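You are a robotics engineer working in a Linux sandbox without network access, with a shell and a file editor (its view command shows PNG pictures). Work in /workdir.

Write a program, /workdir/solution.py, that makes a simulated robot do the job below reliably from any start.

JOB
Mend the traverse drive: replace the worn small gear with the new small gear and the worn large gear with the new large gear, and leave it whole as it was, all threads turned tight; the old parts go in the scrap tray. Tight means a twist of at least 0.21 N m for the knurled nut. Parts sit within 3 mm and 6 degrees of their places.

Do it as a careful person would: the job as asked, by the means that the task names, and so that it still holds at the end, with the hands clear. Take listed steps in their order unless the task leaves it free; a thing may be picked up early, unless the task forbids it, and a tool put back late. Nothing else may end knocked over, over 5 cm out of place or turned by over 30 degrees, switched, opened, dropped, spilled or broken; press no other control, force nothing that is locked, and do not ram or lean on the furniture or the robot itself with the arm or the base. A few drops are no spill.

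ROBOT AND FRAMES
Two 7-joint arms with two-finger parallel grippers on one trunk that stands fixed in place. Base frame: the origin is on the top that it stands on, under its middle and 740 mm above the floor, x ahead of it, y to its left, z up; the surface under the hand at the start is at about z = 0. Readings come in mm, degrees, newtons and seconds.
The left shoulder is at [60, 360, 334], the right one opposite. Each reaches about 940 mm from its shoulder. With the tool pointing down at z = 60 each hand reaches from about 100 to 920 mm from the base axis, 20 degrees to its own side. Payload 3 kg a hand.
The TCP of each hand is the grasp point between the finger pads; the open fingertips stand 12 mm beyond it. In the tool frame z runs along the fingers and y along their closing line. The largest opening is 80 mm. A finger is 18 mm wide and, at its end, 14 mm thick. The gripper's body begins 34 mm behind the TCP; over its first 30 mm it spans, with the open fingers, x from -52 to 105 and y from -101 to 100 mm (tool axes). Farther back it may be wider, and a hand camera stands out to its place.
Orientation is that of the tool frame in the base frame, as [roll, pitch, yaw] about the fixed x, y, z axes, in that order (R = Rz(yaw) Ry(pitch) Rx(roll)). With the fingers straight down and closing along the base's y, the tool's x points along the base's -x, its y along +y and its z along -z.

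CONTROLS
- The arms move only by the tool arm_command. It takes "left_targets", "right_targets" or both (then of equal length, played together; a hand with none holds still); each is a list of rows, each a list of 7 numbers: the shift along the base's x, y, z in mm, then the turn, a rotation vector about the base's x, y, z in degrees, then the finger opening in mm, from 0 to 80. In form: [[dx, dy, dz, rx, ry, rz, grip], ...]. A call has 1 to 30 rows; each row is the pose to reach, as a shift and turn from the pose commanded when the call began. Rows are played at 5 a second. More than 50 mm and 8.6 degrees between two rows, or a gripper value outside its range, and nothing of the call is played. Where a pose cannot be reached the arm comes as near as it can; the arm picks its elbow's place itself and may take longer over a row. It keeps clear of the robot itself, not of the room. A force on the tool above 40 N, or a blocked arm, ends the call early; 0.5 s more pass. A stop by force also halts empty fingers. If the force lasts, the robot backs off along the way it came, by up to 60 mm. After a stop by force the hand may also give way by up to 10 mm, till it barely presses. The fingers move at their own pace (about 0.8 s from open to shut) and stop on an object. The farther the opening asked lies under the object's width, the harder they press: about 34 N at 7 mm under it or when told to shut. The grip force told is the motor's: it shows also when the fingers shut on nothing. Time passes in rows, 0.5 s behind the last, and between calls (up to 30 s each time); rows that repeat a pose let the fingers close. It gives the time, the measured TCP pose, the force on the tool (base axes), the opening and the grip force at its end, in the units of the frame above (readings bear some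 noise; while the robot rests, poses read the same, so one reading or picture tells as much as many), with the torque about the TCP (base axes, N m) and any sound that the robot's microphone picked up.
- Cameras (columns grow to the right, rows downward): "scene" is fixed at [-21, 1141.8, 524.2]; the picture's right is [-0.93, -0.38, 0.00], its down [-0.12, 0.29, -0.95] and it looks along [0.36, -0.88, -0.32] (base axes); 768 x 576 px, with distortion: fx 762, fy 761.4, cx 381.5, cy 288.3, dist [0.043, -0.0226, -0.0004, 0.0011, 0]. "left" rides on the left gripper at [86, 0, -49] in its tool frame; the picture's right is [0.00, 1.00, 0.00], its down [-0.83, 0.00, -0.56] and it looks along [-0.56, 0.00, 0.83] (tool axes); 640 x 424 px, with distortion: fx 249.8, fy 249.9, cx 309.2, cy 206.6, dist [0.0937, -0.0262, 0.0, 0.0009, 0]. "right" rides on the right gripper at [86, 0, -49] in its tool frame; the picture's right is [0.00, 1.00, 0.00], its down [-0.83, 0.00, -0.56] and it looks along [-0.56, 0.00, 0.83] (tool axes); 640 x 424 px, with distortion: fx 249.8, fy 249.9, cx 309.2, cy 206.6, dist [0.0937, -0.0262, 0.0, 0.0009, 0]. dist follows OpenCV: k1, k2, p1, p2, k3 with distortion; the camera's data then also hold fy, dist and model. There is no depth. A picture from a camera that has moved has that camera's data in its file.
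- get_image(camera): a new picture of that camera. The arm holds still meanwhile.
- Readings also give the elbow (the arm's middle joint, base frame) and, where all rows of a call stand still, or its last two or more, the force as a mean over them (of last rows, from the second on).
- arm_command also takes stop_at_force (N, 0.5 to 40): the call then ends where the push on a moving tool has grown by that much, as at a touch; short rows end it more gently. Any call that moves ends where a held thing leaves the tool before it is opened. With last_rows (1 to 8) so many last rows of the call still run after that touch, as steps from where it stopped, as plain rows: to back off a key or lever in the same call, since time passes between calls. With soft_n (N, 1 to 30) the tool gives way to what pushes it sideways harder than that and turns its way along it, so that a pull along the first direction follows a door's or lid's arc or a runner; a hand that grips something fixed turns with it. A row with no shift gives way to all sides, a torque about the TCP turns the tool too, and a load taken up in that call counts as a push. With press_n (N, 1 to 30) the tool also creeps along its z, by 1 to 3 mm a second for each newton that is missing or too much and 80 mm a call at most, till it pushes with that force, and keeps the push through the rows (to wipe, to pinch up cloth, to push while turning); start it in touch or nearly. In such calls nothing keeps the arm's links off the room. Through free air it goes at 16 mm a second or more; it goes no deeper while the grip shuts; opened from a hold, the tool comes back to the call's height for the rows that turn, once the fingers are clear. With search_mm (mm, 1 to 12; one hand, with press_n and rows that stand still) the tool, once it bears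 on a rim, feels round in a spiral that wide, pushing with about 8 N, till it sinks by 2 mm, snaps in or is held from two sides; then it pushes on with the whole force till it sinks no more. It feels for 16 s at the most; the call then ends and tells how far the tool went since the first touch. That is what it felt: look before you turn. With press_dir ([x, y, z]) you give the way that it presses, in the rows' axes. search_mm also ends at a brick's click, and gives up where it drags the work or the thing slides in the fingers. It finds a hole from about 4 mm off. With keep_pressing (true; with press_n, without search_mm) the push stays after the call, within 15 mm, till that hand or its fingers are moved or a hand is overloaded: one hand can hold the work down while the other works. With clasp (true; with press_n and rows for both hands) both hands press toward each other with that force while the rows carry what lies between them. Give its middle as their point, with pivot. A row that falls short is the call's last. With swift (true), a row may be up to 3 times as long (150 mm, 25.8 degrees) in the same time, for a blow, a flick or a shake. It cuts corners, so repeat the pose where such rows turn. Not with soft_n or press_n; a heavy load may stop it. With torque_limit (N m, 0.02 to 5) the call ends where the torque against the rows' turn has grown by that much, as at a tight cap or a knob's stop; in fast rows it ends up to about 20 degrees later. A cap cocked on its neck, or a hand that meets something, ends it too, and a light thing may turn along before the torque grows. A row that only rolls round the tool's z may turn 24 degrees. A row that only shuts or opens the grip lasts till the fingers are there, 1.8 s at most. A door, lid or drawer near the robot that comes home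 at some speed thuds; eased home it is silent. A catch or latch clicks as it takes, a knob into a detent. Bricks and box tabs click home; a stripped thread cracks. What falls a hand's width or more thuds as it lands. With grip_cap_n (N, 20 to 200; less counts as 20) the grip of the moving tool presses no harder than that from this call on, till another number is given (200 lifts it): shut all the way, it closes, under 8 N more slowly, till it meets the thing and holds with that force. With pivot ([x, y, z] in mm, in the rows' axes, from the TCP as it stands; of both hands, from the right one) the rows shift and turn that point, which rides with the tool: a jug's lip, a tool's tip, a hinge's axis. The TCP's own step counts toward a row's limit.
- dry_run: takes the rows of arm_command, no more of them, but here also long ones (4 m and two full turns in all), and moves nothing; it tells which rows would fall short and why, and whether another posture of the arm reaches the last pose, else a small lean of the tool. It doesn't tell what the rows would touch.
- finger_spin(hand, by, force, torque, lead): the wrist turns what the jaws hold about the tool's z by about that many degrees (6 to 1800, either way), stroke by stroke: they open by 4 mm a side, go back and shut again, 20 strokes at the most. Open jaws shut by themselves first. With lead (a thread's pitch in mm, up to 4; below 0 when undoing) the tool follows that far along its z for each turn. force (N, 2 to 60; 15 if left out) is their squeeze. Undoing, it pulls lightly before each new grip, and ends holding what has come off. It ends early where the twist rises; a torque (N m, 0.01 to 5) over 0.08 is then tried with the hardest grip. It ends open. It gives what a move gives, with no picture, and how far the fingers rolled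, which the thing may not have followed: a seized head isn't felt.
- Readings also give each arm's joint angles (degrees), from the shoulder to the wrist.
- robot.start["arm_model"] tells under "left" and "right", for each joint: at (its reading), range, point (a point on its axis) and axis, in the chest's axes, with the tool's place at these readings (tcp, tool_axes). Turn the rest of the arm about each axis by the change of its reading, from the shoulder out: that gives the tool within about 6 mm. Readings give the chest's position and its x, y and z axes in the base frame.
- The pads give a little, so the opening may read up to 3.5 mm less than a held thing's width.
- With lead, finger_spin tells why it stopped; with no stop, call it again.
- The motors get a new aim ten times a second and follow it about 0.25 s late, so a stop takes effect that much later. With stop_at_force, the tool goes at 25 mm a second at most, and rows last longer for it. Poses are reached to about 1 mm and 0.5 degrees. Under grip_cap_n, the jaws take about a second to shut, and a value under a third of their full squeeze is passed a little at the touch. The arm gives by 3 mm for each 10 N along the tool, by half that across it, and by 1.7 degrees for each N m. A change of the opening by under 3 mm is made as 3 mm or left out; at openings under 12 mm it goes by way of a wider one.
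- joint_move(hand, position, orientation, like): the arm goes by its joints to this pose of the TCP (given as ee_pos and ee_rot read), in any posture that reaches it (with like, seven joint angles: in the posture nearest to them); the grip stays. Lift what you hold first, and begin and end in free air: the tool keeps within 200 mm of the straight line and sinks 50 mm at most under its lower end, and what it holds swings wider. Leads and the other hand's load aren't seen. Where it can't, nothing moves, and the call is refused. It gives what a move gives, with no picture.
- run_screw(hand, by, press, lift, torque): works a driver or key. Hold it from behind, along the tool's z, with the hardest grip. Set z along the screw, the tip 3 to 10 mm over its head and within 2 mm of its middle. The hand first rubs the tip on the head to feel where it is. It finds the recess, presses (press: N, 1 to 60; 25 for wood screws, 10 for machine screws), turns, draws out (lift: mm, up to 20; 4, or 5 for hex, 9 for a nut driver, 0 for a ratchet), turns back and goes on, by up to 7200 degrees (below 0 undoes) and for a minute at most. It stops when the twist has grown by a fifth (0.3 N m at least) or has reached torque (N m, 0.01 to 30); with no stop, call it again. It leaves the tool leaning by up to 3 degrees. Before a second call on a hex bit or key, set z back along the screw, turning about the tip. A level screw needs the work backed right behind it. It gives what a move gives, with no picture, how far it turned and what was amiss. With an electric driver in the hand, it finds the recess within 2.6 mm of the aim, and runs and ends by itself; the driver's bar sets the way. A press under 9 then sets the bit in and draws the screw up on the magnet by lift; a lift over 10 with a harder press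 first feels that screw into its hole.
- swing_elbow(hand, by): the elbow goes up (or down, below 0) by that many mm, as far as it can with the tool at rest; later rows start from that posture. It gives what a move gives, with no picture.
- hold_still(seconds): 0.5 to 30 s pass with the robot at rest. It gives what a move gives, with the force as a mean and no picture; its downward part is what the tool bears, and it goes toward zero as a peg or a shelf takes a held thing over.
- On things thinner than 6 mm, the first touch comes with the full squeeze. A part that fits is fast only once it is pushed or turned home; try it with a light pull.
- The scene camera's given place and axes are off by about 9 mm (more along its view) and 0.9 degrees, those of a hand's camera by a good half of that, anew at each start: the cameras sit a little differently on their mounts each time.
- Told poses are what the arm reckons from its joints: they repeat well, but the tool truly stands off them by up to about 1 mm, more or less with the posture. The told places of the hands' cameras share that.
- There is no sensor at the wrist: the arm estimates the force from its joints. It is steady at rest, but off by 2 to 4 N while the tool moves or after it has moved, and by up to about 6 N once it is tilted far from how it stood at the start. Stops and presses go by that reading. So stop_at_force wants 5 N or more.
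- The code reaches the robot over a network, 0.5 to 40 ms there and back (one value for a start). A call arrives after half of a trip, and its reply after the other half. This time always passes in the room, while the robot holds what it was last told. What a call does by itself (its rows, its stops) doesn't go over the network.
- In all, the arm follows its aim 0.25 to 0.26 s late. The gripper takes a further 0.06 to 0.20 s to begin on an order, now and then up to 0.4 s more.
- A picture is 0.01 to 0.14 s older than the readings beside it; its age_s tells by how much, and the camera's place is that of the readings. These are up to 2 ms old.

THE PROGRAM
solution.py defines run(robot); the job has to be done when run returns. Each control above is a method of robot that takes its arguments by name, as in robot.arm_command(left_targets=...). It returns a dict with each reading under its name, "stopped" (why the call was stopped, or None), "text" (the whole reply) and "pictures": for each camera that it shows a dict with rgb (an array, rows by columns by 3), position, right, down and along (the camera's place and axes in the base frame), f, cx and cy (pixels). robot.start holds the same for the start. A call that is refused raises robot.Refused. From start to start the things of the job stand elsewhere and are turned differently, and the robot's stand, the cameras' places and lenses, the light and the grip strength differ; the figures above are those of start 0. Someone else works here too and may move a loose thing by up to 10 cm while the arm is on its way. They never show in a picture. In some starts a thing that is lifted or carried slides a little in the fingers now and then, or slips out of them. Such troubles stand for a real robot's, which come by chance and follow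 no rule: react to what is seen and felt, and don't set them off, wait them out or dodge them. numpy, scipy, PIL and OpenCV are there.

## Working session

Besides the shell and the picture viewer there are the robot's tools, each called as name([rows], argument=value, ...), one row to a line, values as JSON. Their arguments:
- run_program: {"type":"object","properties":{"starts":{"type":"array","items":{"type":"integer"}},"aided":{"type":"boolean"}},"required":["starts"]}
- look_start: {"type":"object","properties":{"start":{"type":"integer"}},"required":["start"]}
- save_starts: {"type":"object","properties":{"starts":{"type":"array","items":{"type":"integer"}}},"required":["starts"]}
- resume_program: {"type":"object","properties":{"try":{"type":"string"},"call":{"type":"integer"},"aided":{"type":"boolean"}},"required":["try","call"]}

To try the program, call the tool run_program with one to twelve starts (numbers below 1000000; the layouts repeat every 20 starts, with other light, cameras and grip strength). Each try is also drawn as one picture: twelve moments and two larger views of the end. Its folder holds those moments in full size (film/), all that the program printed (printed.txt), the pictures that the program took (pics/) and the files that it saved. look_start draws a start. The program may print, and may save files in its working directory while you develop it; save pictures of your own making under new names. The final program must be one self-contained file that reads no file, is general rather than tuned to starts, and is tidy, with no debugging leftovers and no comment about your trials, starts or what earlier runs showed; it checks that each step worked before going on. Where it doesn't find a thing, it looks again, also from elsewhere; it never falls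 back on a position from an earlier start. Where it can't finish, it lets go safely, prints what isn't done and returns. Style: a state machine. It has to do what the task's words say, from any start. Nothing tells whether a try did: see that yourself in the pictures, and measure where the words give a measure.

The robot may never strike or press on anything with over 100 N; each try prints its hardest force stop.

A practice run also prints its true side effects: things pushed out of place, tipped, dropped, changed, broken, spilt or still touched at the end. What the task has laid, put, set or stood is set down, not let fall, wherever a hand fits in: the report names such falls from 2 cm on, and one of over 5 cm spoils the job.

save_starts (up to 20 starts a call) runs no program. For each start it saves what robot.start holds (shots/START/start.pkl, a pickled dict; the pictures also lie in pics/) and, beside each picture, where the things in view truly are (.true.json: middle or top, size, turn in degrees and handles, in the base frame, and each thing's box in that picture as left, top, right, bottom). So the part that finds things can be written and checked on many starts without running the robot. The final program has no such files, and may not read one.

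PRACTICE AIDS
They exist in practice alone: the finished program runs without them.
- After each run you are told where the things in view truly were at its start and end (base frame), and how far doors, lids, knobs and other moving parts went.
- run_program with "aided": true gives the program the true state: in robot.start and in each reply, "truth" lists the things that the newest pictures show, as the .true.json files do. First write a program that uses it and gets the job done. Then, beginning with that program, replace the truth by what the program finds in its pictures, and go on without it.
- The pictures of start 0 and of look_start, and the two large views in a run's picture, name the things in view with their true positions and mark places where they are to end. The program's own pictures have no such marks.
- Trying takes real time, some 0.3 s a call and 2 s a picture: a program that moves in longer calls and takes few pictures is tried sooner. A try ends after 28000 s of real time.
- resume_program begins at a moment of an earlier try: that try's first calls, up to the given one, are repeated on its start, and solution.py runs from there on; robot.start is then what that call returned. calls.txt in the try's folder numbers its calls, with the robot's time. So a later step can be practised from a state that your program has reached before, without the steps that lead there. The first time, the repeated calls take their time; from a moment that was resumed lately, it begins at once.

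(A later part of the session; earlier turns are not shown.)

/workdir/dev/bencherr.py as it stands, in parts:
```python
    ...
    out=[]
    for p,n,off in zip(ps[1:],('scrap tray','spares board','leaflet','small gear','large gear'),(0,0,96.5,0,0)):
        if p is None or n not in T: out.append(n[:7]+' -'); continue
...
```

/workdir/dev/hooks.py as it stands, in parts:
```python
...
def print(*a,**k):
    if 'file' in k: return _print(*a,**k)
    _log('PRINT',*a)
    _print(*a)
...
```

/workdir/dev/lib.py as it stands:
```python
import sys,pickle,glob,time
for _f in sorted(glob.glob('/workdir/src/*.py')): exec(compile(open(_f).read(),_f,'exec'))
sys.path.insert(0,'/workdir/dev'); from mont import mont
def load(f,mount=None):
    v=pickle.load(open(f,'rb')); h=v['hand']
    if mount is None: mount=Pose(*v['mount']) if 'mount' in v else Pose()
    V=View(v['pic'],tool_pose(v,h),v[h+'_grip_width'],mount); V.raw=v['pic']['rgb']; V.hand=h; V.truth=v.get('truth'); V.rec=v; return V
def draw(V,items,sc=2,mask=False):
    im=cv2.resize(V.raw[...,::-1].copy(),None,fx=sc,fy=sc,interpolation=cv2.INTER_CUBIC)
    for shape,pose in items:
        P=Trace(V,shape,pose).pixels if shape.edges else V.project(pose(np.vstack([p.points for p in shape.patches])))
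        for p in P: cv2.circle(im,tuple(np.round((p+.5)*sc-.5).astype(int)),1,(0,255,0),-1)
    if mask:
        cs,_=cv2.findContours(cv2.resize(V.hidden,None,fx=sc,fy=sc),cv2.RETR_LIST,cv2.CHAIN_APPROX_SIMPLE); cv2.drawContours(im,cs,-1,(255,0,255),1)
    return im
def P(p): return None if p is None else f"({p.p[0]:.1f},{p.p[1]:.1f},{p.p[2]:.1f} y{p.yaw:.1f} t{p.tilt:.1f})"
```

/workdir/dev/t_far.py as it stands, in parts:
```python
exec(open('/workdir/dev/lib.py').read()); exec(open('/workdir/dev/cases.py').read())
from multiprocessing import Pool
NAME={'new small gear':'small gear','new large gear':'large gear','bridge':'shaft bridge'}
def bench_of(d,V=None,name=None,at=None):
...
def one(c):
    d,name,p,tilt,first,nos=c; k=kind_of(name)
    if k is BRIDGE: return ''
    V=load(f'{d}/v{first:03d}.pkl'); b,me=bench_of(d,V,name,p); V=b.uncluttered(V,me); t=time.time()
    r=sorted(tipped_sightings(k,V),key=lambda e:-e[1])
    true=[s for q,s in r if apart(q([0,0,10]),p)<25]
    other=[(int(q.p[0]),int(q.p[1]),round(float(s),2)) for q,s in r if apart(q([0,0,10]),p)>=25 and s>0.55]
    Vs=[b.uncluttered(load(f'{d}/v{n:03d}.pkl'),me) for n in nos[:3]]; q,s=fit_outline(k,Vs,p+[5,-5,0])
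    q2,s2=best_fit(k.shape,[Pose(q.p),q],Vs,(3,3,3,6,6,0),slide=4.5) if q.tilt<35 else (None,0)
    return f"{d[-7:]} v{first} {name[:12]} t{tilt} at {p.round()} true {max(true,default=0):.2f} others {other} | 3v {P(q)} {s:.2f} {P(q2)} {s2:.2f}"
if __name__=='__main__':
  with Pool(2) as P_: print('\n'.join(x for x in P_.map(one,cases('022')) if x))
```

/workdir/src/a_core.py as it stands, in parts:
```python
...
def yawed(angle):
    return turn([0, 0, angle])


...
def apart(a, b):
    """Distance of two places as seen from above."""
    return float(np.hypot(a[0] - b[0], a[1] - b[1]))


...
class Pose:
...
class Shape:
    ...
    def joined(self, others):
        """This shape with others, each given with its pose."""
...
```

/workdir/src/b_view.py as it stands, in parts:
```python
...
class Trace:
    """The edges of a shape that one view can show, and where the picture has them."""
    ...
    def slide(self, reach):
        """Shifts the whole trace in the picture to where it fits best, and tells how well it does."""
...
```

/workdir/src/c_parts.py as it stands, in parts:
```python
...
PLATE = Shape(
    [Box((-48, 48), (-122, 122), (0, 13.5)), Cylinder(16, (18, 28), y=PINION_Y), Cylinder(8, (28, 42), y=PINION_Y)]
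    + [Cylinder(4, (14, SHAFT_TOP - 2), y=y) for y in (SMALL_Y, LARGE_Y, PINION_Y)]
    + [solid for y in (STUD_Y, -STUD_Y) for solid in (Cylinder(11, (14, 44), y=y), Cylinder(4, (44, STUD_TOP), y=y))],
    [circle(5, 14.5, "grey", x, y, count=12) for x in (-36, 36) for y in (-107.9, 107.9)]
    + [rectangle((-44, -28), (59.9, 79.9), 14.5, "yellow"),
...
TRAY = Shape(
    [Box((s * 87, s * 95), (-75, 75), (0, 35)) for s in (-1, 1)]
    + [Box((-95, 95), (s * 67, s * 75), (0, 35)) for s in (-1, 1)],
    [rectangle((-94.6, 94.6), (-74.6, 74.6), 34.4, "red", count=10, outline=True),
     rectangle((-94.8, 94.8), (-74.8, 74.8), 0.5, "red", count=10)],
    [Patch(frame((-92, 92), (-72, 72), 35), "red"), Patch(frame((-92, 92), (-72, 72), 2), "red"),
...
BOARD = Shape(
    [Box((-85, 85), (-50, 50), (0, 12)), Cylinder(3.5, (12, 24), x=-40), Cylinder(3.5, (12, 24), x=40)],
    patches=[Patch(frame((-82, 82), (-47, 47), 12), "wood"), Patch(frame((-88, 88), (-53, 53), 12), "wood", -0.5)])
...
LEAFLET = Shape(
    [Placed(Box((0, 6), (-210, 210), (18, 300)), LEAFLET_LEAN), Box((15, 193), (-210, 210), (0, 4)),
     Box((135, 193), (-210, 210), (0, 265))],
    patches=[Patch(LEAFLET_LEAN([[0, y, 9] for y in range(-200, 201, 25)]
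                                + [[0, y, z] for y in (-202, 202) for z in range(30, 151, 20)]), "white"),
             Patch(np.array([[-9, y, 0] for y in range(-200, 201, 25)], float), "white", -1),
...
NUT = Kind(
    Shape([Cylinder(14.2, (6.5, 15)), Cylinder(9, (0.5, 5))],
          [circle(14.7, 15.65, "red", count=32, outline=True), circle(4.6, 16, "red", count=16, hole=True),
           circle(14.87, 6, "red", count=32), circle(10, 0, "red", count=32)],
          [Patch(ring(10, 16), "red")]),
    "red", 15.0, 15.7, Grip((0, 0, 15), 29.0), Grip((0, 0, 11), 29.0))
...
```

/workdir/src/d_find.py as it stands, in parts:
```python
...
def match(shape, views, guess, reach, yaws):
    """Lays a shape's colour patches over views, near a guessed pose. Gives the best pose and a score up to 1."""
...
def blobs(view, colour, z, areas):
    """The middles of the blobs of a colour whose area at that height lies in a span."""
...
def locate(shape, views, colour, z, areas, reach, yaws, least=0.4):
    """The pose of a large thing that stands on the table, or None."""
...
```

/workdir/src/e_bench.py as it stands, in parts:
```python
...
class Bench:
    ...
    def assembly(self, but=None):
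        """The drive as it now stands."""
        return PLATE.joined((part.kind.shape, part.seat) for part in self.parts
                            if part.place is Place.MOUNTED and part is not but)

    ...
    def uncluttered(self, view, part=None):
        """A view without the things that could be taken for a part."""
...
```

View /tmp/o.png

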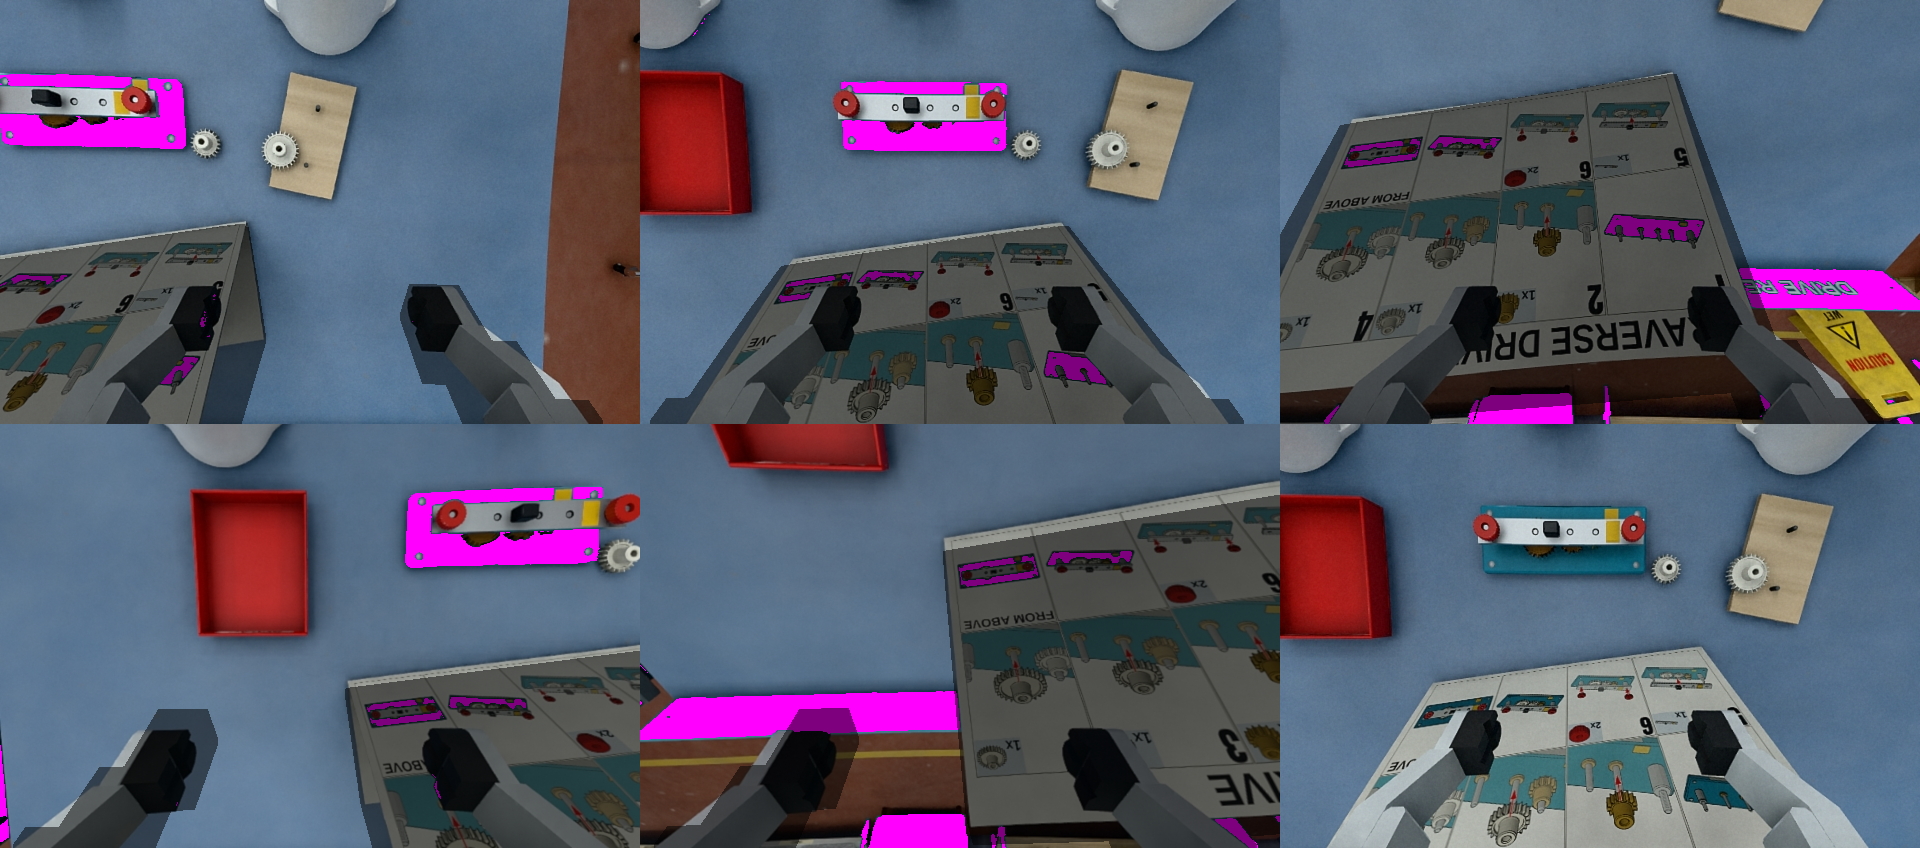

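```bash
cd /workdir && cat > dev/t_loc.py <<'E'
exec(open('/workdir/dev/lib.py').read())
from multiprocessing import Pool
def cands(shape, views, colour, z, areas, reach, yaws):
    seeds = []
    for point in (point for view in views for point in blobs(view, colour, z, areas)):
        if all(apart(point, seed) > reach / 2 for seed in seeds): seeds.append(point)
    return sorted([match(shape, views, Pose([*seed[:2], 0]), reach, yaws) for seed in seeds],key=lambda e:-e[1])
def one(d):
    fs=[f'{d}/v{n:03d}.pkl' for n in range(1,6)]
    try: Vs=[load(f) for f in fs]
    except Exception: return ''
    T={}
    for V in Vs:
        for t in V.truth or []: T[t['name']]=np.array(t.get('centre',t.get('top',[0,0,0])))
    if 'shaft bridge' not in T: return ''
    b=Bench(); b.leaflet=locate(LEAFLET, Vs, "white", 30, (8e3, 3e5), 220, range(-45, 46, 6)); U=[b.uncluttered(v) for v in Vs]
    def rep(c,true):
        t=[(s,apart(p.p,true),p.yaw) for p,s in c if apart(p.p,true)<30]; f=[s for p,s in c if apart(p.p,true)>=60]
        return (f"{t[0][0]:.2f} e{t[0][1]:.0f} y{t[0][2]:.0f}" if t else 'NONE')+f" /{max(f,default=0):.2f}"
    dr=T['shaft bridge']; S=PLATE.joined((NUT.shape,n.seat) for n in b.nuts)
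    return d[-11:]+' plate '+rep(cands(PLATE,U,"teal",14,(3e3,3e4),45,range(0,360,10)),dr)+' +nuts '+rep(cands(S,U,"teal",14,(3e3,3e4),45,range(0,360,10)),dr)+' tray '+rep(cands(TRAY,U,"red",20,(8e3,6e4),50,range(0,180,10)),dr+[50,-340,0])+' board '+(rep(cands(BOARD,U,"wood",12,(6e3,25e3),40,range(0,180,10)),T['spares board']) if 'spares board' in T else '-')
if __name__=='__main__':
  with Pool(2) as P_: print('\n'.join(x for x in P_.map(one,sorted(sum((glob.glob(f'/workdir/runs/{r}_*') for r in sys.argv[1:]),[]))) if x))
E
time OMP_NUM_THREADS=1 python dev/t_loc.py 016 018 022 023
```

```text
016_start41 plate 0.98 e1 y2 /0.62 +nuts 0.95 e1 y1 /0.12 tray 0.60 e1 y0 /0.00 board 0.89 e3 y22 /0.00
016_start43 plate 0.95 e4 y1 /0.00 +nuts 0.95 e4 y0 /0.00 tray 0.67 e5 y0 /0.00 board 0.88 e6 y37 /0.00
016_start46 plate 0.94 e3 y0 /0.00 +nuts 0.82 e2 y-1 /0.00 tray 0.67 e7 y0 /0.00 board 0.81 e5 y0 /0.00
016_start47 plate 0.98 e5 y0 /0.00 +nuts 0.95 e4 y0 /0.00 tray 0.66 e2 y0 /0.00 board 0.78 e7 y146 /0.00
016_start48 plate 0.90 e6 y0 /0.66 +nuts 0.89 e4 y0 /0.46 tray 0.72 e4 y0 /0.00 board 0.49 e8 y6 /0.00
016_start49 plate 0.98 e3 y0 /0.00 +nuts 0.79 e3 y0 /0.00 tray 0.71 e11 y0 /0.00 board 0.70 e6 y4 /0.00
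016_start50 plate 0.87 e2 y0 /0.00 +nuts 0.69 e8 y-1 /0.00 tray 0.72 e4 y0 /0.00 board 0.61 e3 y0 /0.00
016_start51 plate 0.95 e4 y-1 /0.00 +nuts 0.94 e2 y0 /0.00 tray 0.50 e10 y0 /0.00 board 0.67 e8 y16 /0.00
016_start52 plate 0.88 e3 y0 /0.83 +nuts 0.76 e4 y0 /0.63 tray 0.53 e8 y0 /0.00 board 0.59 e1 y174 /0.00
016_start55 plate 0.85 e5 y1 /0.00 +nuts 0.66 e4 y0 /0.00 tray 0.51 e12 y0 /0.00 board 0.86 e7 y21 /0.00
016_start56 plate 0.96 e6 y0 /0.00 +nuts 0.86 e3 y0 /0.00 tray 0.54 e8 y0 /0.00 board 0.72 e3 y8 /0.00
016_start58 plate 0.99 e10 y0 /0.00 +nuts 0.91 e10 y0 /0.00 tray 0.57 e10 y0 /0.00 board 0.36 e18 y159 /0.00
018_start45 plate 0.85 e5 y0 /0.61 +nuts 0.83 e4 y0 /0.17 tray 0.62 e1 y0 /0.00 board 0.89 e6 y167 /0.00
018_start53 plate 0.88 e7 y1 /0.00 +nuts 0.80 e2 y0 /0.00 tray 0.54 e14 y0 /0.00 board 0.56 e6 y0 /0.00
018_start54 plate 0.98 e4 y0 /0.00 +nuts 0.96 e3 y0 /0.00 tray 0.74 e5 y0 /0.00 board 1.00 e4 y0 /0.00
018_start57 plate 1.00 e1 y0 /0.64 +nuts 0.98 e3 y0 /0.00 tray 0.53 e4 y0 /0.00 board 0.57 e7 y0 /0.00
018_start59 plate 0.80 e6 y0 /0.00 +nuts 0.70 e4 y0 /0.00 tray 0.47 e11 y0 /0.00 board 0.66 e6 y1 /0.00
018_start63 plate 0.88 e9 y0 /0.48 +nuts 0.85 e7 y0 /0.19 tray 0.69 e11 y0 /0.00 board 0.97 e7 y37 /0.00
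018_start66 plate 1.00 e3 y-1 /0.00 +nuts 0.97 e3 y0 /0.00 tray 0.79 e4 y0 /0.00 board 0.61 e6 y0 /0.00
018_start68 plate 0.75 e1 y2 /0.60 +nuts 0.69 e2 y2 /0.42 tray 0.51 e12 y0 /0.00 board 0.78 e2 y4 /0.00
018_start69 plate 0.88 e6 y0 /0.00 +nuts 0.85 e5 y0 /0.00 tray 0.61 e2 y0 /0.00 board 0.98 e6 y6 /0.00
018_start70 plate 0.97 e1 y0 /0.00 +nuts 0.95 e4 y0 /0.00 tray 0.73 e3 y0 /0.00 board 0.79 e7 y0 /0.00
018_start71 plate 0.99 e5 y0 /0.00 +nuts 0.96 e7 y0 /0.00 tray 0.51 e12 y3 /0.00 board 0.96 e5 y17 /0.00
018_start75 plate 0.88 e10 y1 /0.00 +nuts 0.92 e9 y0 /0.00 tray 0.57 e6 y0 /0.00 board 0.86 e8 y21 /0.00
/022_start0 plate 0.66 e4 y1 /0.00 +nuts 0.69 e4 y1 /0.00 tray 0.56 e8 y0 /0.00 board 0.51 e7 y168 /0.00
022_start11 plate 0.90 e8 y0 /0.00 +nuts 0.70 e5 y1 /0.00 tray 0.54 e11 y0 /0.00 board 0.90 e10 y17 /0.00
022_start12 plate 0.96 e9 y0 /0.93 +nuts 0.95 e8 y0 /0.58 tray 0.57 e7 y0 /0.00 board 0.57 e8 y176 /0.00
022_start14 plate 1.00 e7 y-1 /0.00 +nuts 0.97 e6 y0 /0.00 tray 0.63 e6 y0 /0.00 board 0.95 e2 y0 /0.00
022_start15 plate 0.96 e2 y0 /0.00 +nuts 0.95 e3 y0 /0.00 tray 0.51 e13 y0 /0.00 board 0.66 e6 y22 /0.00
022_start16 plate 0.97 e3 y0 /0.00 +nuts 0.80 e2 y0 /0.00 tray 0.54 e4 y0 /0.00 board 0.59 e8 y7 /0.00
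022_start17 plate 0.98 e9 y0 /0.65 +nuts 0.98 e6 y1 /0.08 tray 0.59 e10 y0 /0.00 board 0.80 e4 y0 /0.00
022_start18 plate 0.98 e7 y0 /0.00 +nuts 0.96 e5 y0 /0.00 tray 0.73 e6 y0 /0.00 board 0.70 e9 y161 /0.00
022_start19 plate 0.99 e4 y1 /0.00 +nuts 0.85 e5 y0 /0.00 tray 0.68 e6 y0 /0.00 board 0.63 e4 y2 /0.00
/022_start4 plate 0.93 e2 y1 /0.00 +nuts 0.71 e4 y0 /0.00 tray 0.73 e8 y0 /0.00 board 0.62 e3 y-2 /0.00
/022_start7 plate 0.97 e8 y0 /0.00 +nuts 0.90 e7 y0 /0.00 tray 0.55 e4 y1 /0.00 board 0.66 e4 y146 /0.00
/022_start9 plate 0.88 e1 y0 /0.00 +nuts 0.70 e1 y0 /0.00 tray 0.54 e7 y0 /0.00 board 0.74 e5 y6 /0.00
023_start80 plate 0.96 e3 y0 /0.00 +nuts 0.84 e0 y0 /0.00 tray 0.49 e10 y0 /0.00 board 0.60 e2 y166 /0.00
023_start81 plate 0.95 e1 y0 /0.53 +nuts 0.90 e3 y0 /0.09 tray 0.69 e2 y0 /0.00 board 0.51 e14 y21 /0.00
023_start82 plate 0.85 e5 y0 /0.00 +nuts 0.67 e5 y0 /0.00 tray 0.57 e9 y0 /0.00 board 0.93 e7 y154 /0.00
023_start84 plate 0.92 e6 y0 /0.00 +nuts 0.69 e6 y0 /0.00 tray 0.41 e10 y-1 /0.00 board 0.60 e9 y-2 /0.00
023_start85 plate 0.56 e5 y-1 /0.60 +nuts 0.52 e5 y-1 /0.08 tray 0.70 e6 y0 /0.00 board 0.44 e8 y168 /0.00
023_start86 plate 0.94 e1 y0 /0.00 +nuts 0.85 e2 y0 /0.00 tray 0.40 e9 y0 /0.00 board 0.76 e5 y0 /0.00
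023_start92 plate 1.00 e6 y0 /0.00 +nuts 0.99 e7 y1 /0.00 tray 0.53 e5 y-1 /0.00 board 0.78 e8 y174 /0.00
023_start93 plate 0.83 e7 y1 /0.00 +nuts 0.78 e5 y0 /0.00 tray 0.45 e18 y-1 /0.00 board 0.92 e6 y0 /0.00
023_start94 plate 0.99 e3 y0 /0.00 +nuts 0.97 e2 y0 /0.00 tray 0.71 e4 y0 /0.00 board 0.79 e2 y1 /0.00
023_start95 plate 0.97 e5 y0 /0.00 +nuts 0.98 e5 y0 /0.00 tray 0.49 e5 y0 /0.00 board 0.89 e6 y21 /0.00
023_start96 plate 0.93 e5 y-1 /0.00 +nuts 0.91 e4 y0 /0.00 tray 0.67 e5 y0 /0.00 board 0.90 e6 y7 /0.00
023_start97 plate 0.78 e7 y1 /0.53 +nuts 0.63 e8 y1 /0.00 tray 0.45 e9 y0 /0.00 board 0.52 e7 y0 /0.00
real	2m43.549s
user	5m2.062s
sys	0m14.858s
```

```bash
cd /workdir && cat > dev/t_loc2.py <<'E'
exec(open('/workdir/dev/t_loc.py').read().split('def one')[0])
def one(d):
    Vs=[load(f'{d}/v{n:03d}.pkl') for n in range(1,6)]
    T={t['name']:np.array(t.get('centre',t.get('top',[0,0,0]))) for V in Vs for t in V.truth or []}
    b=Bench(); b.leaflet=locate(LEAFLET, Vs, "white", 30, (8e3, 3e5), 220, range(-45, 46, 6)); U=[b.uncluttered(v) for v in Vs]
    dr=T['shaft bridge']; A=b.assembly(); out=d[-11:]
    for p,s in cands(PLATE,U,"teal",14,(3e3,3e4),45,range(0,360,10)):
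        e=[Trace(v,A,p).slide(12) for v in U]; e2=[Trace(v,A,p*Pose(R=yawed(180))).slide(12) for v in U]
        out+=f" | {'T' if apart(p.p,dr)<30 else 'F'} y{p.yaw:.0f} {s:.2f} e{sum(e):.2f} flip{sum(e2):.2f}"
    return out
if __name__=='__main__':
  ds=['016_start41','016_start48','016_start52','018_start68','022_start12','022_start0','023_start85','023_start97','018_start57']
  with Pool(2) as P_: print('\n'.join(x for x in P_.map(one,['/workdir/runs/'+d for d in ds]) if x))
E
time OMP_NUM_THREADS=1 python dev/t_loc2.py
```

```text
016_start41 | T y2 0.98 e2.20 flip1.25 | T y1 0.98 e2.57 flip1.60 | T y1 0.98 e2.60 flip1.61 | F y-61 0.62 e0.09 flip0.07
016_start48 | T y0 0.90 e2.30 flip1.67 | T y0 0.90 e2.30 flip1.67 | F y1 0.66 e0.46 flip0.46 | F y-178 0.66 e0.18 flip0.14
016_start52 | T y0 0.88 e2.67 flip1.71 | T y0 0.87 e2.68 flip1.72 | T y0 0.87 e2.68 flip1.70 | T y0 0.87 e2.68 flip1.72 | F y90 0.83 e0.36 flip0.35
018_start68 | T y2 0.75 e1.96 flip1.36 | T y2 0.75 e1.96 flip1.35 | F y178 0.60 e0.20 flip0.15 | F y3 0.47 e0.52 flip0.51 | F y90 0.46 e0.07 flip0.08
022_start12 | T y0 0.96 e2.61 flip1.68 | T y0 0.96 e2.61 flip1.68 | T y0 0.96 e2.61 flip1.68 | T y0 0.95 e2.61 flip1.68 | F y89 0.93 e0.29 flip0.26
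/022_start0 | T y1 0.66 e2.35 flip1.56 | T y1 0.66 e2.36 flip1.56 | T y1 0.65 e2.37 flip1.56
023_start85 | F y-64 0.60 e0.27 flip0.26 | T y-1 0.56 e2.16 flip1.23 | T y-1 0.56 e2.16 flip1.23 | T y-2 0.55 e1.69 flip1.01 | T y-1 0.55 e2.15 flip1.23
023_start97 | T y1 0.78 e2.35 flip1.66 | T y1 0.77 e2.33 flip1.66 | T y1 0.77 e2.37 flip1.67 | F y0 0.53 e0.53 flip0.47
018_start57 | T y0 1.00 e2.72 flip1.98 | T y0 1.00 e2.72 flip1.98 | T y0 1.00 e2.71 flip1.98 | F y0 0.64 e0.53 flip0.44
real	0m17.901s
user	0m30.784s
sys	0m1.805s
```

```bash
cd /workdir && grep -n "FORCED DROP worn large" -A45 runs/023_start96/log.txt | cut -c1-200 | awk '/dry short/{n++; if(n>6) next} {print}'; grep " bench " runs/023_start96/log.txt | tail -1 | cut -c1-200; ls runs/023_start96/v*.pkl | tail -1
```

```text
395:[817 c330] FORCED DROP worn large gear tilt 90 over False
396-[817 c330] PRINT Held up: FORCED drop of the worn large gear.
397-[817 c330] STATE RECOVER worn large gear
398-[818 c331]    hold_s r 0 {'seconds': 1.0} (540.5,-159.3,97.8 h-59.9 t90.0) F [-2.9, 2.8, 1.3] w 12.4 q [46, 44, 0, 113, -74, 96, -21]
399-[819 c332]    arm_co r 1  (540.5,-159.3,97.8 h-59.9 t90.0) F [-3.0, 2.7, 1.3] w 35.3 q [46, 44, 0, 113, -74, 96, -21]
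400-[820 c333]    arm_co r 1  (540.5,-159.3,97.8 h63.4 t90.0) F [-3.2, 2.6, 1.4] w 35.3 q [46, 44, 0, 113, -74, 96, -21]
401-[821 c335]    arm_co r 2  (540.3,-159.3,99.3 h69.4 t90.0) F [-2.9, 2.2, 1.0] w 35.3 q [46, 44, 0, 113, -74, 96, -22]
402-[821 c335] STATE FIND worn large gear
403-[822 c336]    arm_co r 1  (540.3,-159.3,99.2 h-59.9 t90.0) F [-2.9, 2.2, 1.0] w 60.3 q [46, 44, 0, 113, -74, 96, -22]
404-[826 c338]    arm_co r 14  (551.0,-177.2,115.7 h-60.2 t10.2) F [-0.2, 2.7, 1.7] w 60.3 q [6, 17, 14, 132, -27, 31, -75]
405-[826 c339]   view 55
406-[826 c339]   outline [55] (559.7,-173.0,26.6 h30.7 t87.3) tilt 87 dir 122 s 0.92
407-[826 c339]   part (559.7,-173.0,26.6 h30.7 t87.3)
408-[826 c339] STATE SIZE_UP worn large gear
409-[831 c341]    arm_co r 21  (566.9,-174.5,109.8 h150.3 t10.0) F [0.5, 1.1, 1.5] w 60.3 q [17, 21, 1, 124, 10, 41, 40]
410-[831 c342]   view 56
411-[831 c342]   outline [56] (560.8,-173.5,27.3 h114.0 t85.8) tilt 94 dir 121 s 0.85
412-[836 c344]    arm_co r 18  (558.2,-187.4,108.8 h-90.0 t10.2) F [-0.1, -0.1, 1.0] w 60.3 q [-10, 20, 27, 134, 2, 25, -76]
413-[836 c345]   view 57
414-[836 c345]   outline [56, 57] (560.6,-171.7,26.5 h35.4 t89.9) tilt 90 dir 125 s 0.86
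415-[838 c347]    arm_co r 9  (572.7,-176.7,108.1 h-29.9 t9.9) F [0.1, 1.2, 2.6] w 60.3 q [-16, 27, 34, 123, -12, 41, -124]
416-[838 c348]   view 58
417-[838 c348]   outline [56, 57, 58] (560.1,-172.8,27.1 h28.1 t87.6) tilt 88 dir 119 s 0.87
418-[838 c348]   part (560.1,-172.8,27.1 h28.1 t87.6)
419-[838 c348] STATE TURN_UP worn large gear
420-[838 c348] PRINT Held up: no hand reaches the worn large gear.
421-[838 c348] STATE RECOVER worn large gear
422-[841 c349]    hold_s r 0 {'seconds': 1.0} (572.7,-176.6,108.1 h-30.0 t9.9) F [0.3, 1.2, 2.9] w 60.3 q [-16, 27, 34, 123, -12, 41, -124]
423-[841 c350] STATE FIND worn large gear
424-[843 c352]    arm_co r 6  (545.7,-152.2,120.1 h-0.2 t9.9) F [0.1, -0.9, -0.3] w 60.3 q [-11, 18, 31, 136, -35, 22, -129]
425-[843 c353]   view 59
426-[843 c353]   outline [59] (559.9,-173.6,26.9 h29.7 t88.7) tilt 89 dir 120 s 0.92
427-[843 c353]   part (559.9,-173.6,26.9 h29.7 t88.7)
428-[843 c353] STATE SIZE_UP worn large gear
429-[850 c355]    arm_co r 29  (567.2,-174.4,109.7 h150.1 t10.3) F [-0.2, 0.8, 1.0] w 60.3 q [12, 21, 5, 124, 8, 41, 41]
430-[850 c356]   view 60
431-[850 c356]   outline [60] (560.7,-173.5,27.9 h113.3 t85.0) tilt 95 dir 121 s 0.85
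432-[854 c358]    arm_co r 18  (558.6,-187.1,109.7 h-90.0 t10.4) F [0.0, 0.4, 0.6] w 60.3 q [-15, 20, 31, 134, -1, 25, -74]
433-[854 c359]   view 61
434-[854 c359]   outline [60, 61] (560.5,-171.9,27.1 h122.0 t89.2) tilt 91 dir 123 s 0.86
435-[858 c361]    arm_co r 10  (572.7,-177.0,109.0 h-29.9 t9.7) F [-0.9, 0.5, 1.1] w 60.3 q [-21, 28, 39, 123, -16, 42, -122]
436-[858 c362]   view 62
437-[858 c362]   outline [60, 61, 62] (560.0,-172.9,27.2 h28.5 t87.9) tilt 88 dir 120 s 0.87
438-[858 c362]   part (560.0,-172.9,27.2 h28.5 t87.9)
439-[858 c362] STATE TURN_UP worn large gear
440-[858 c362] PRINT Held up: no hand reaches the worn large gear.
[81 c52]   bench (320.0,69.6,0.0 h-0.3 t0.0) (369.3,-270.2,0.0 h-0.1 t0.0) (406.2,377.6,0.0 h7.8 t0.0) (575.1,-0.8,0.0 h19.7 t0.0) (457.9,116.9,5.0 h0.0 t0.9) (399.8,448.3,9.0 h0.8 t12.8) [([3.6, -0.0
runs/023_start96/v094.pkl
```

View /workdir/runs/023_start96/film.png

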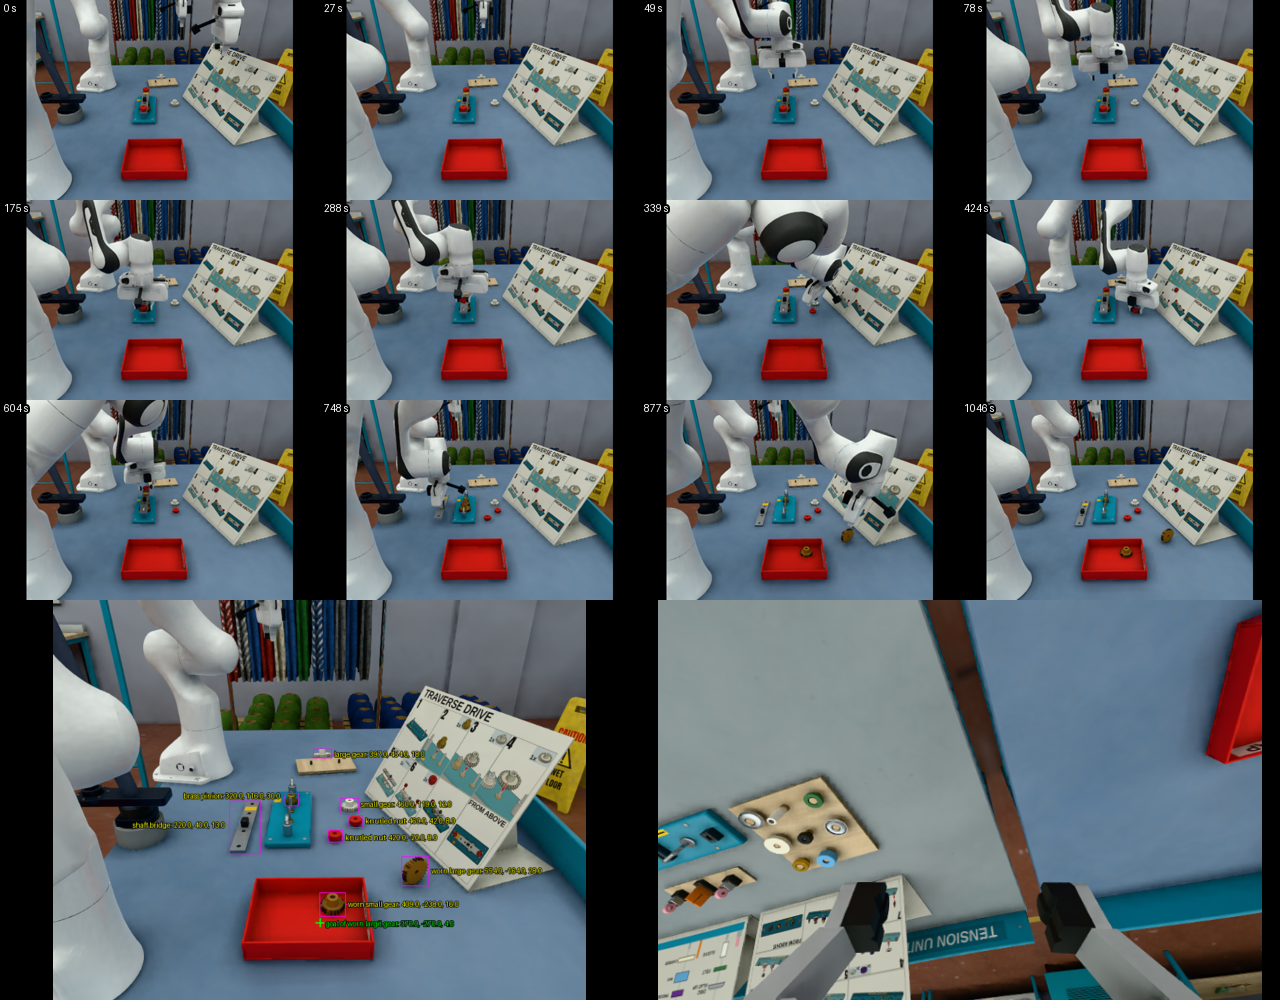

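```bash
cd /workdir && for s in 82 92; do echo == $s; grep -v "dry short" runs/023_start$s/log.txt | grep -B7 -A5 "arm fell short" | cut -c1-330; done
```

```text
== 82
[560 c146]    arm_co r 17  (412.2,143.8,98.5 h29.7 t9.9) F [0.0, 0.3, 0.8] w 60.1 q [-90, -34, 147, 118, 29, 26, -172]
[560 c147]   view 26
[560 c147]   outline [24, 25, 26] (427.1,140.0,15.8 h116.7 t88.1) tilt 92 dir 120 s 0.92
[560 c147]   part (427.1,140.0,15.8 h116.7 t88.1)
[560 c147] STATE TURN_UP nut at the pinion's end
[561 c148]    arm_co r 1  (412.2,143.8,98.6 h29.7 t9.9) F [0.2, 0.4, 0.9] w 45.0 q [-90, -34, 147, 118, 29, 26, -172]
[565 c150]    arm_co r 20  (418.8,148.9,99.9 h-34.5 t38.7) F [-0.4, -1.5, 0.5] w 45.0 q [-68, -54, 126, 107, 5, 44, -80] right hand out of reach, approached as far as the arm can: row 13 (row 13: the arm would meet the robot's body; short by 1.0 mm and 7.0 degrees)
[565 c150] PRINT Held up: the right arm fell short.
[565 c150] STATE RECOVER nut at the pinion's end
[567 c151]    hold_s r 0 {'seconds': 1.0} (418.8,148.9,99.8 h-34.4 t38.6) F [-0.4, -1.4, 0.5] w 45.0 q [-68, -54, 126, 107, 5, 44, -80]
[568 c153]    arm_co r 2  (418.9,148.9,99.8 h-34.4 t38.6) F [-0.4, -1.4, 0.6] w 45.0 q [-68, -54, 126, 107, 5, 44, -80]
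[568 c153] STATE FIND nut at the pinion's end
[569 c154]    arm_co r 1  (418.8,148.9,99.8 h-34.4 t38.6) F [-0.4, -1.4, 0.6] w 60.1 q [-68, -54, 126, 107, 5, 44, -80]
== 92
[908 c372]   sight v62 [('(235.9,302.3,12.2 h-0.0 t0.7)', 0.98), ('(273.9,142.2,8.8 h-1.9 t25.0)', 0.21)]
[908 c372]   sight v62 [('(230.5,302.5,14.1 h0.3 t13.3)', 0.7), ('(279.8,145.4,10.4 h0.5 t25.8)', 0.21)]
[908 c372]   part (235.9,302.3,12.2 h-0.0 t0.7)
[908 c372] STATE PICK_UP new large gear
[911 c373]    arm_co r 1  (275.3,298.8,123.1 h179.8 t30.1) F [-0.8, 1.7, -0.8] w 35.1 q [47, 50, 24, 79, 9, 66, 61]
[912 c374]    swing_ r 0 {'by': 200} (275.1,298.8,123.2 h179.8 t30.2) F [-0.7, 1.5, -0.9] w 35.1 q [53, 48, 15, 78, 17, 67, 57] right hand out of reach, approached as far as the arm can: row 1
[916 c376]    arm_co r 23  (253.0,300.5,110.7 h255.0 t3.5) F [-0.7, 0.5, 1.9] w 35.1 q [23, 66, 66, 92, -67, 64, 32] right hand out of reach, approached as far as the arm can: row 12 (row 12: the arm would meet the robot's body; short by 2.0 mm and 7.0 degrees)
[916 c376] PRINT Held up: the right arm fell short.
[916 c376] STATE RECOVER new large gear
[918 c377]    hold_s r 0 {'seconds': 1.0} (252.8,300.5,110.7 h254.9 t3.4) F [-0.7, 0.4, 1.9] w 35.1 q [23, 66, 66, 92, -67, 64, 32]
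[918 c378] STATE FIND new large gear
[919 c379]    arm_co r 1  (252.8,300.5,110.6 h254.9 t3.4) F [-0.7, 0.5, 1.9] w 60.0 q [23, 66, 66, 92, -67, 64, 32]
[920 c380]    swing_ r 0 {'by': 200} (252.9,300.5,110.7 h254.9 t3.4) F [-0.5, 0.4, 1.5] w 60.0 q [25, 64, 63, 92, -64, 62, 31] right hand out of reach, approached as far as the arm can: row 1
--
[923 c383]   sight v63 [('(236.1,302.2,11.7 h-0.0 t0.5)', 1.0), ('(278.7,144.2,12.5 h1.8 t28.7)', 0.14)]
[923 c383]   sight v63 [('(231.9,299.4,13.2 h-0.4 t12.1)', 0.7), ('(274.5,147.9,15.5 h1.7 t24.6)', 0.16)]
[923 c383]   part (236.1,302.2,11.7 h-0.0 t0.5)
[923 c383] STATE PICK_UP new large gear
[925 c384]    arm_co r 1  (273.5,302.4,120.8 h180.1 t29.8) F [-0.4, 1.6, -0.1] w 35.1 q [23, 74, 68, 76, -38, 73, 84]
[927 c385]    swing_ r 0 {'by': 200} (272.9,302.5,121.2 h180.0 t30.0) F [0.1, 0.1, -0.3] w 35.1 q [54, 49, 16, 78, 16, 67, 57] right hand out of reach, approached as far as the arm can: row 1
[931 c387]    arm_co r 23  (253.9,301.7,109.4 h249.8 t1.0) F [-0.9, -0.6, 0.4] w 35.1 q [25, 66, 65, 90, -65, 66, 35] right hand out of reach, approached as far as the arm can: row 11 (row 11: the arm would meet the robot's body; short by 1.0 mm and 5.0 degrees)
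[931 c387] PRINT Held up: the right arm fell short.
[931 c387] STATE RECOVER new large gear
[932 c388]    hold_s r 0 {'seconds': 1.0} (253.9,301.7,109.4 h249.7 t1.0) F [-0.9, -0.6, 0.3] w 35.1 q [25, 66, 65, 90, -65, 66, 35]
[932 c389] STATE FIND new large gear
[934 c390]    arm_co r 1  (253.9,301.7,109.3 h249.7 t1.0) F [-0.9, -0.5, 0.3] w 60.0 q [25, 66, 65, 90, -65, 66, 35]
[934 c391]    swing_ r 0 {'by': 200} (253.9,301.7,109.5 h249.6 t1.0) F [-0.7, -0.8, -0.2] w 60.0 q [27, 62, 61, 90, -60, 63, 34] right hand out of reach, approached as far as the arm can: row 1
```

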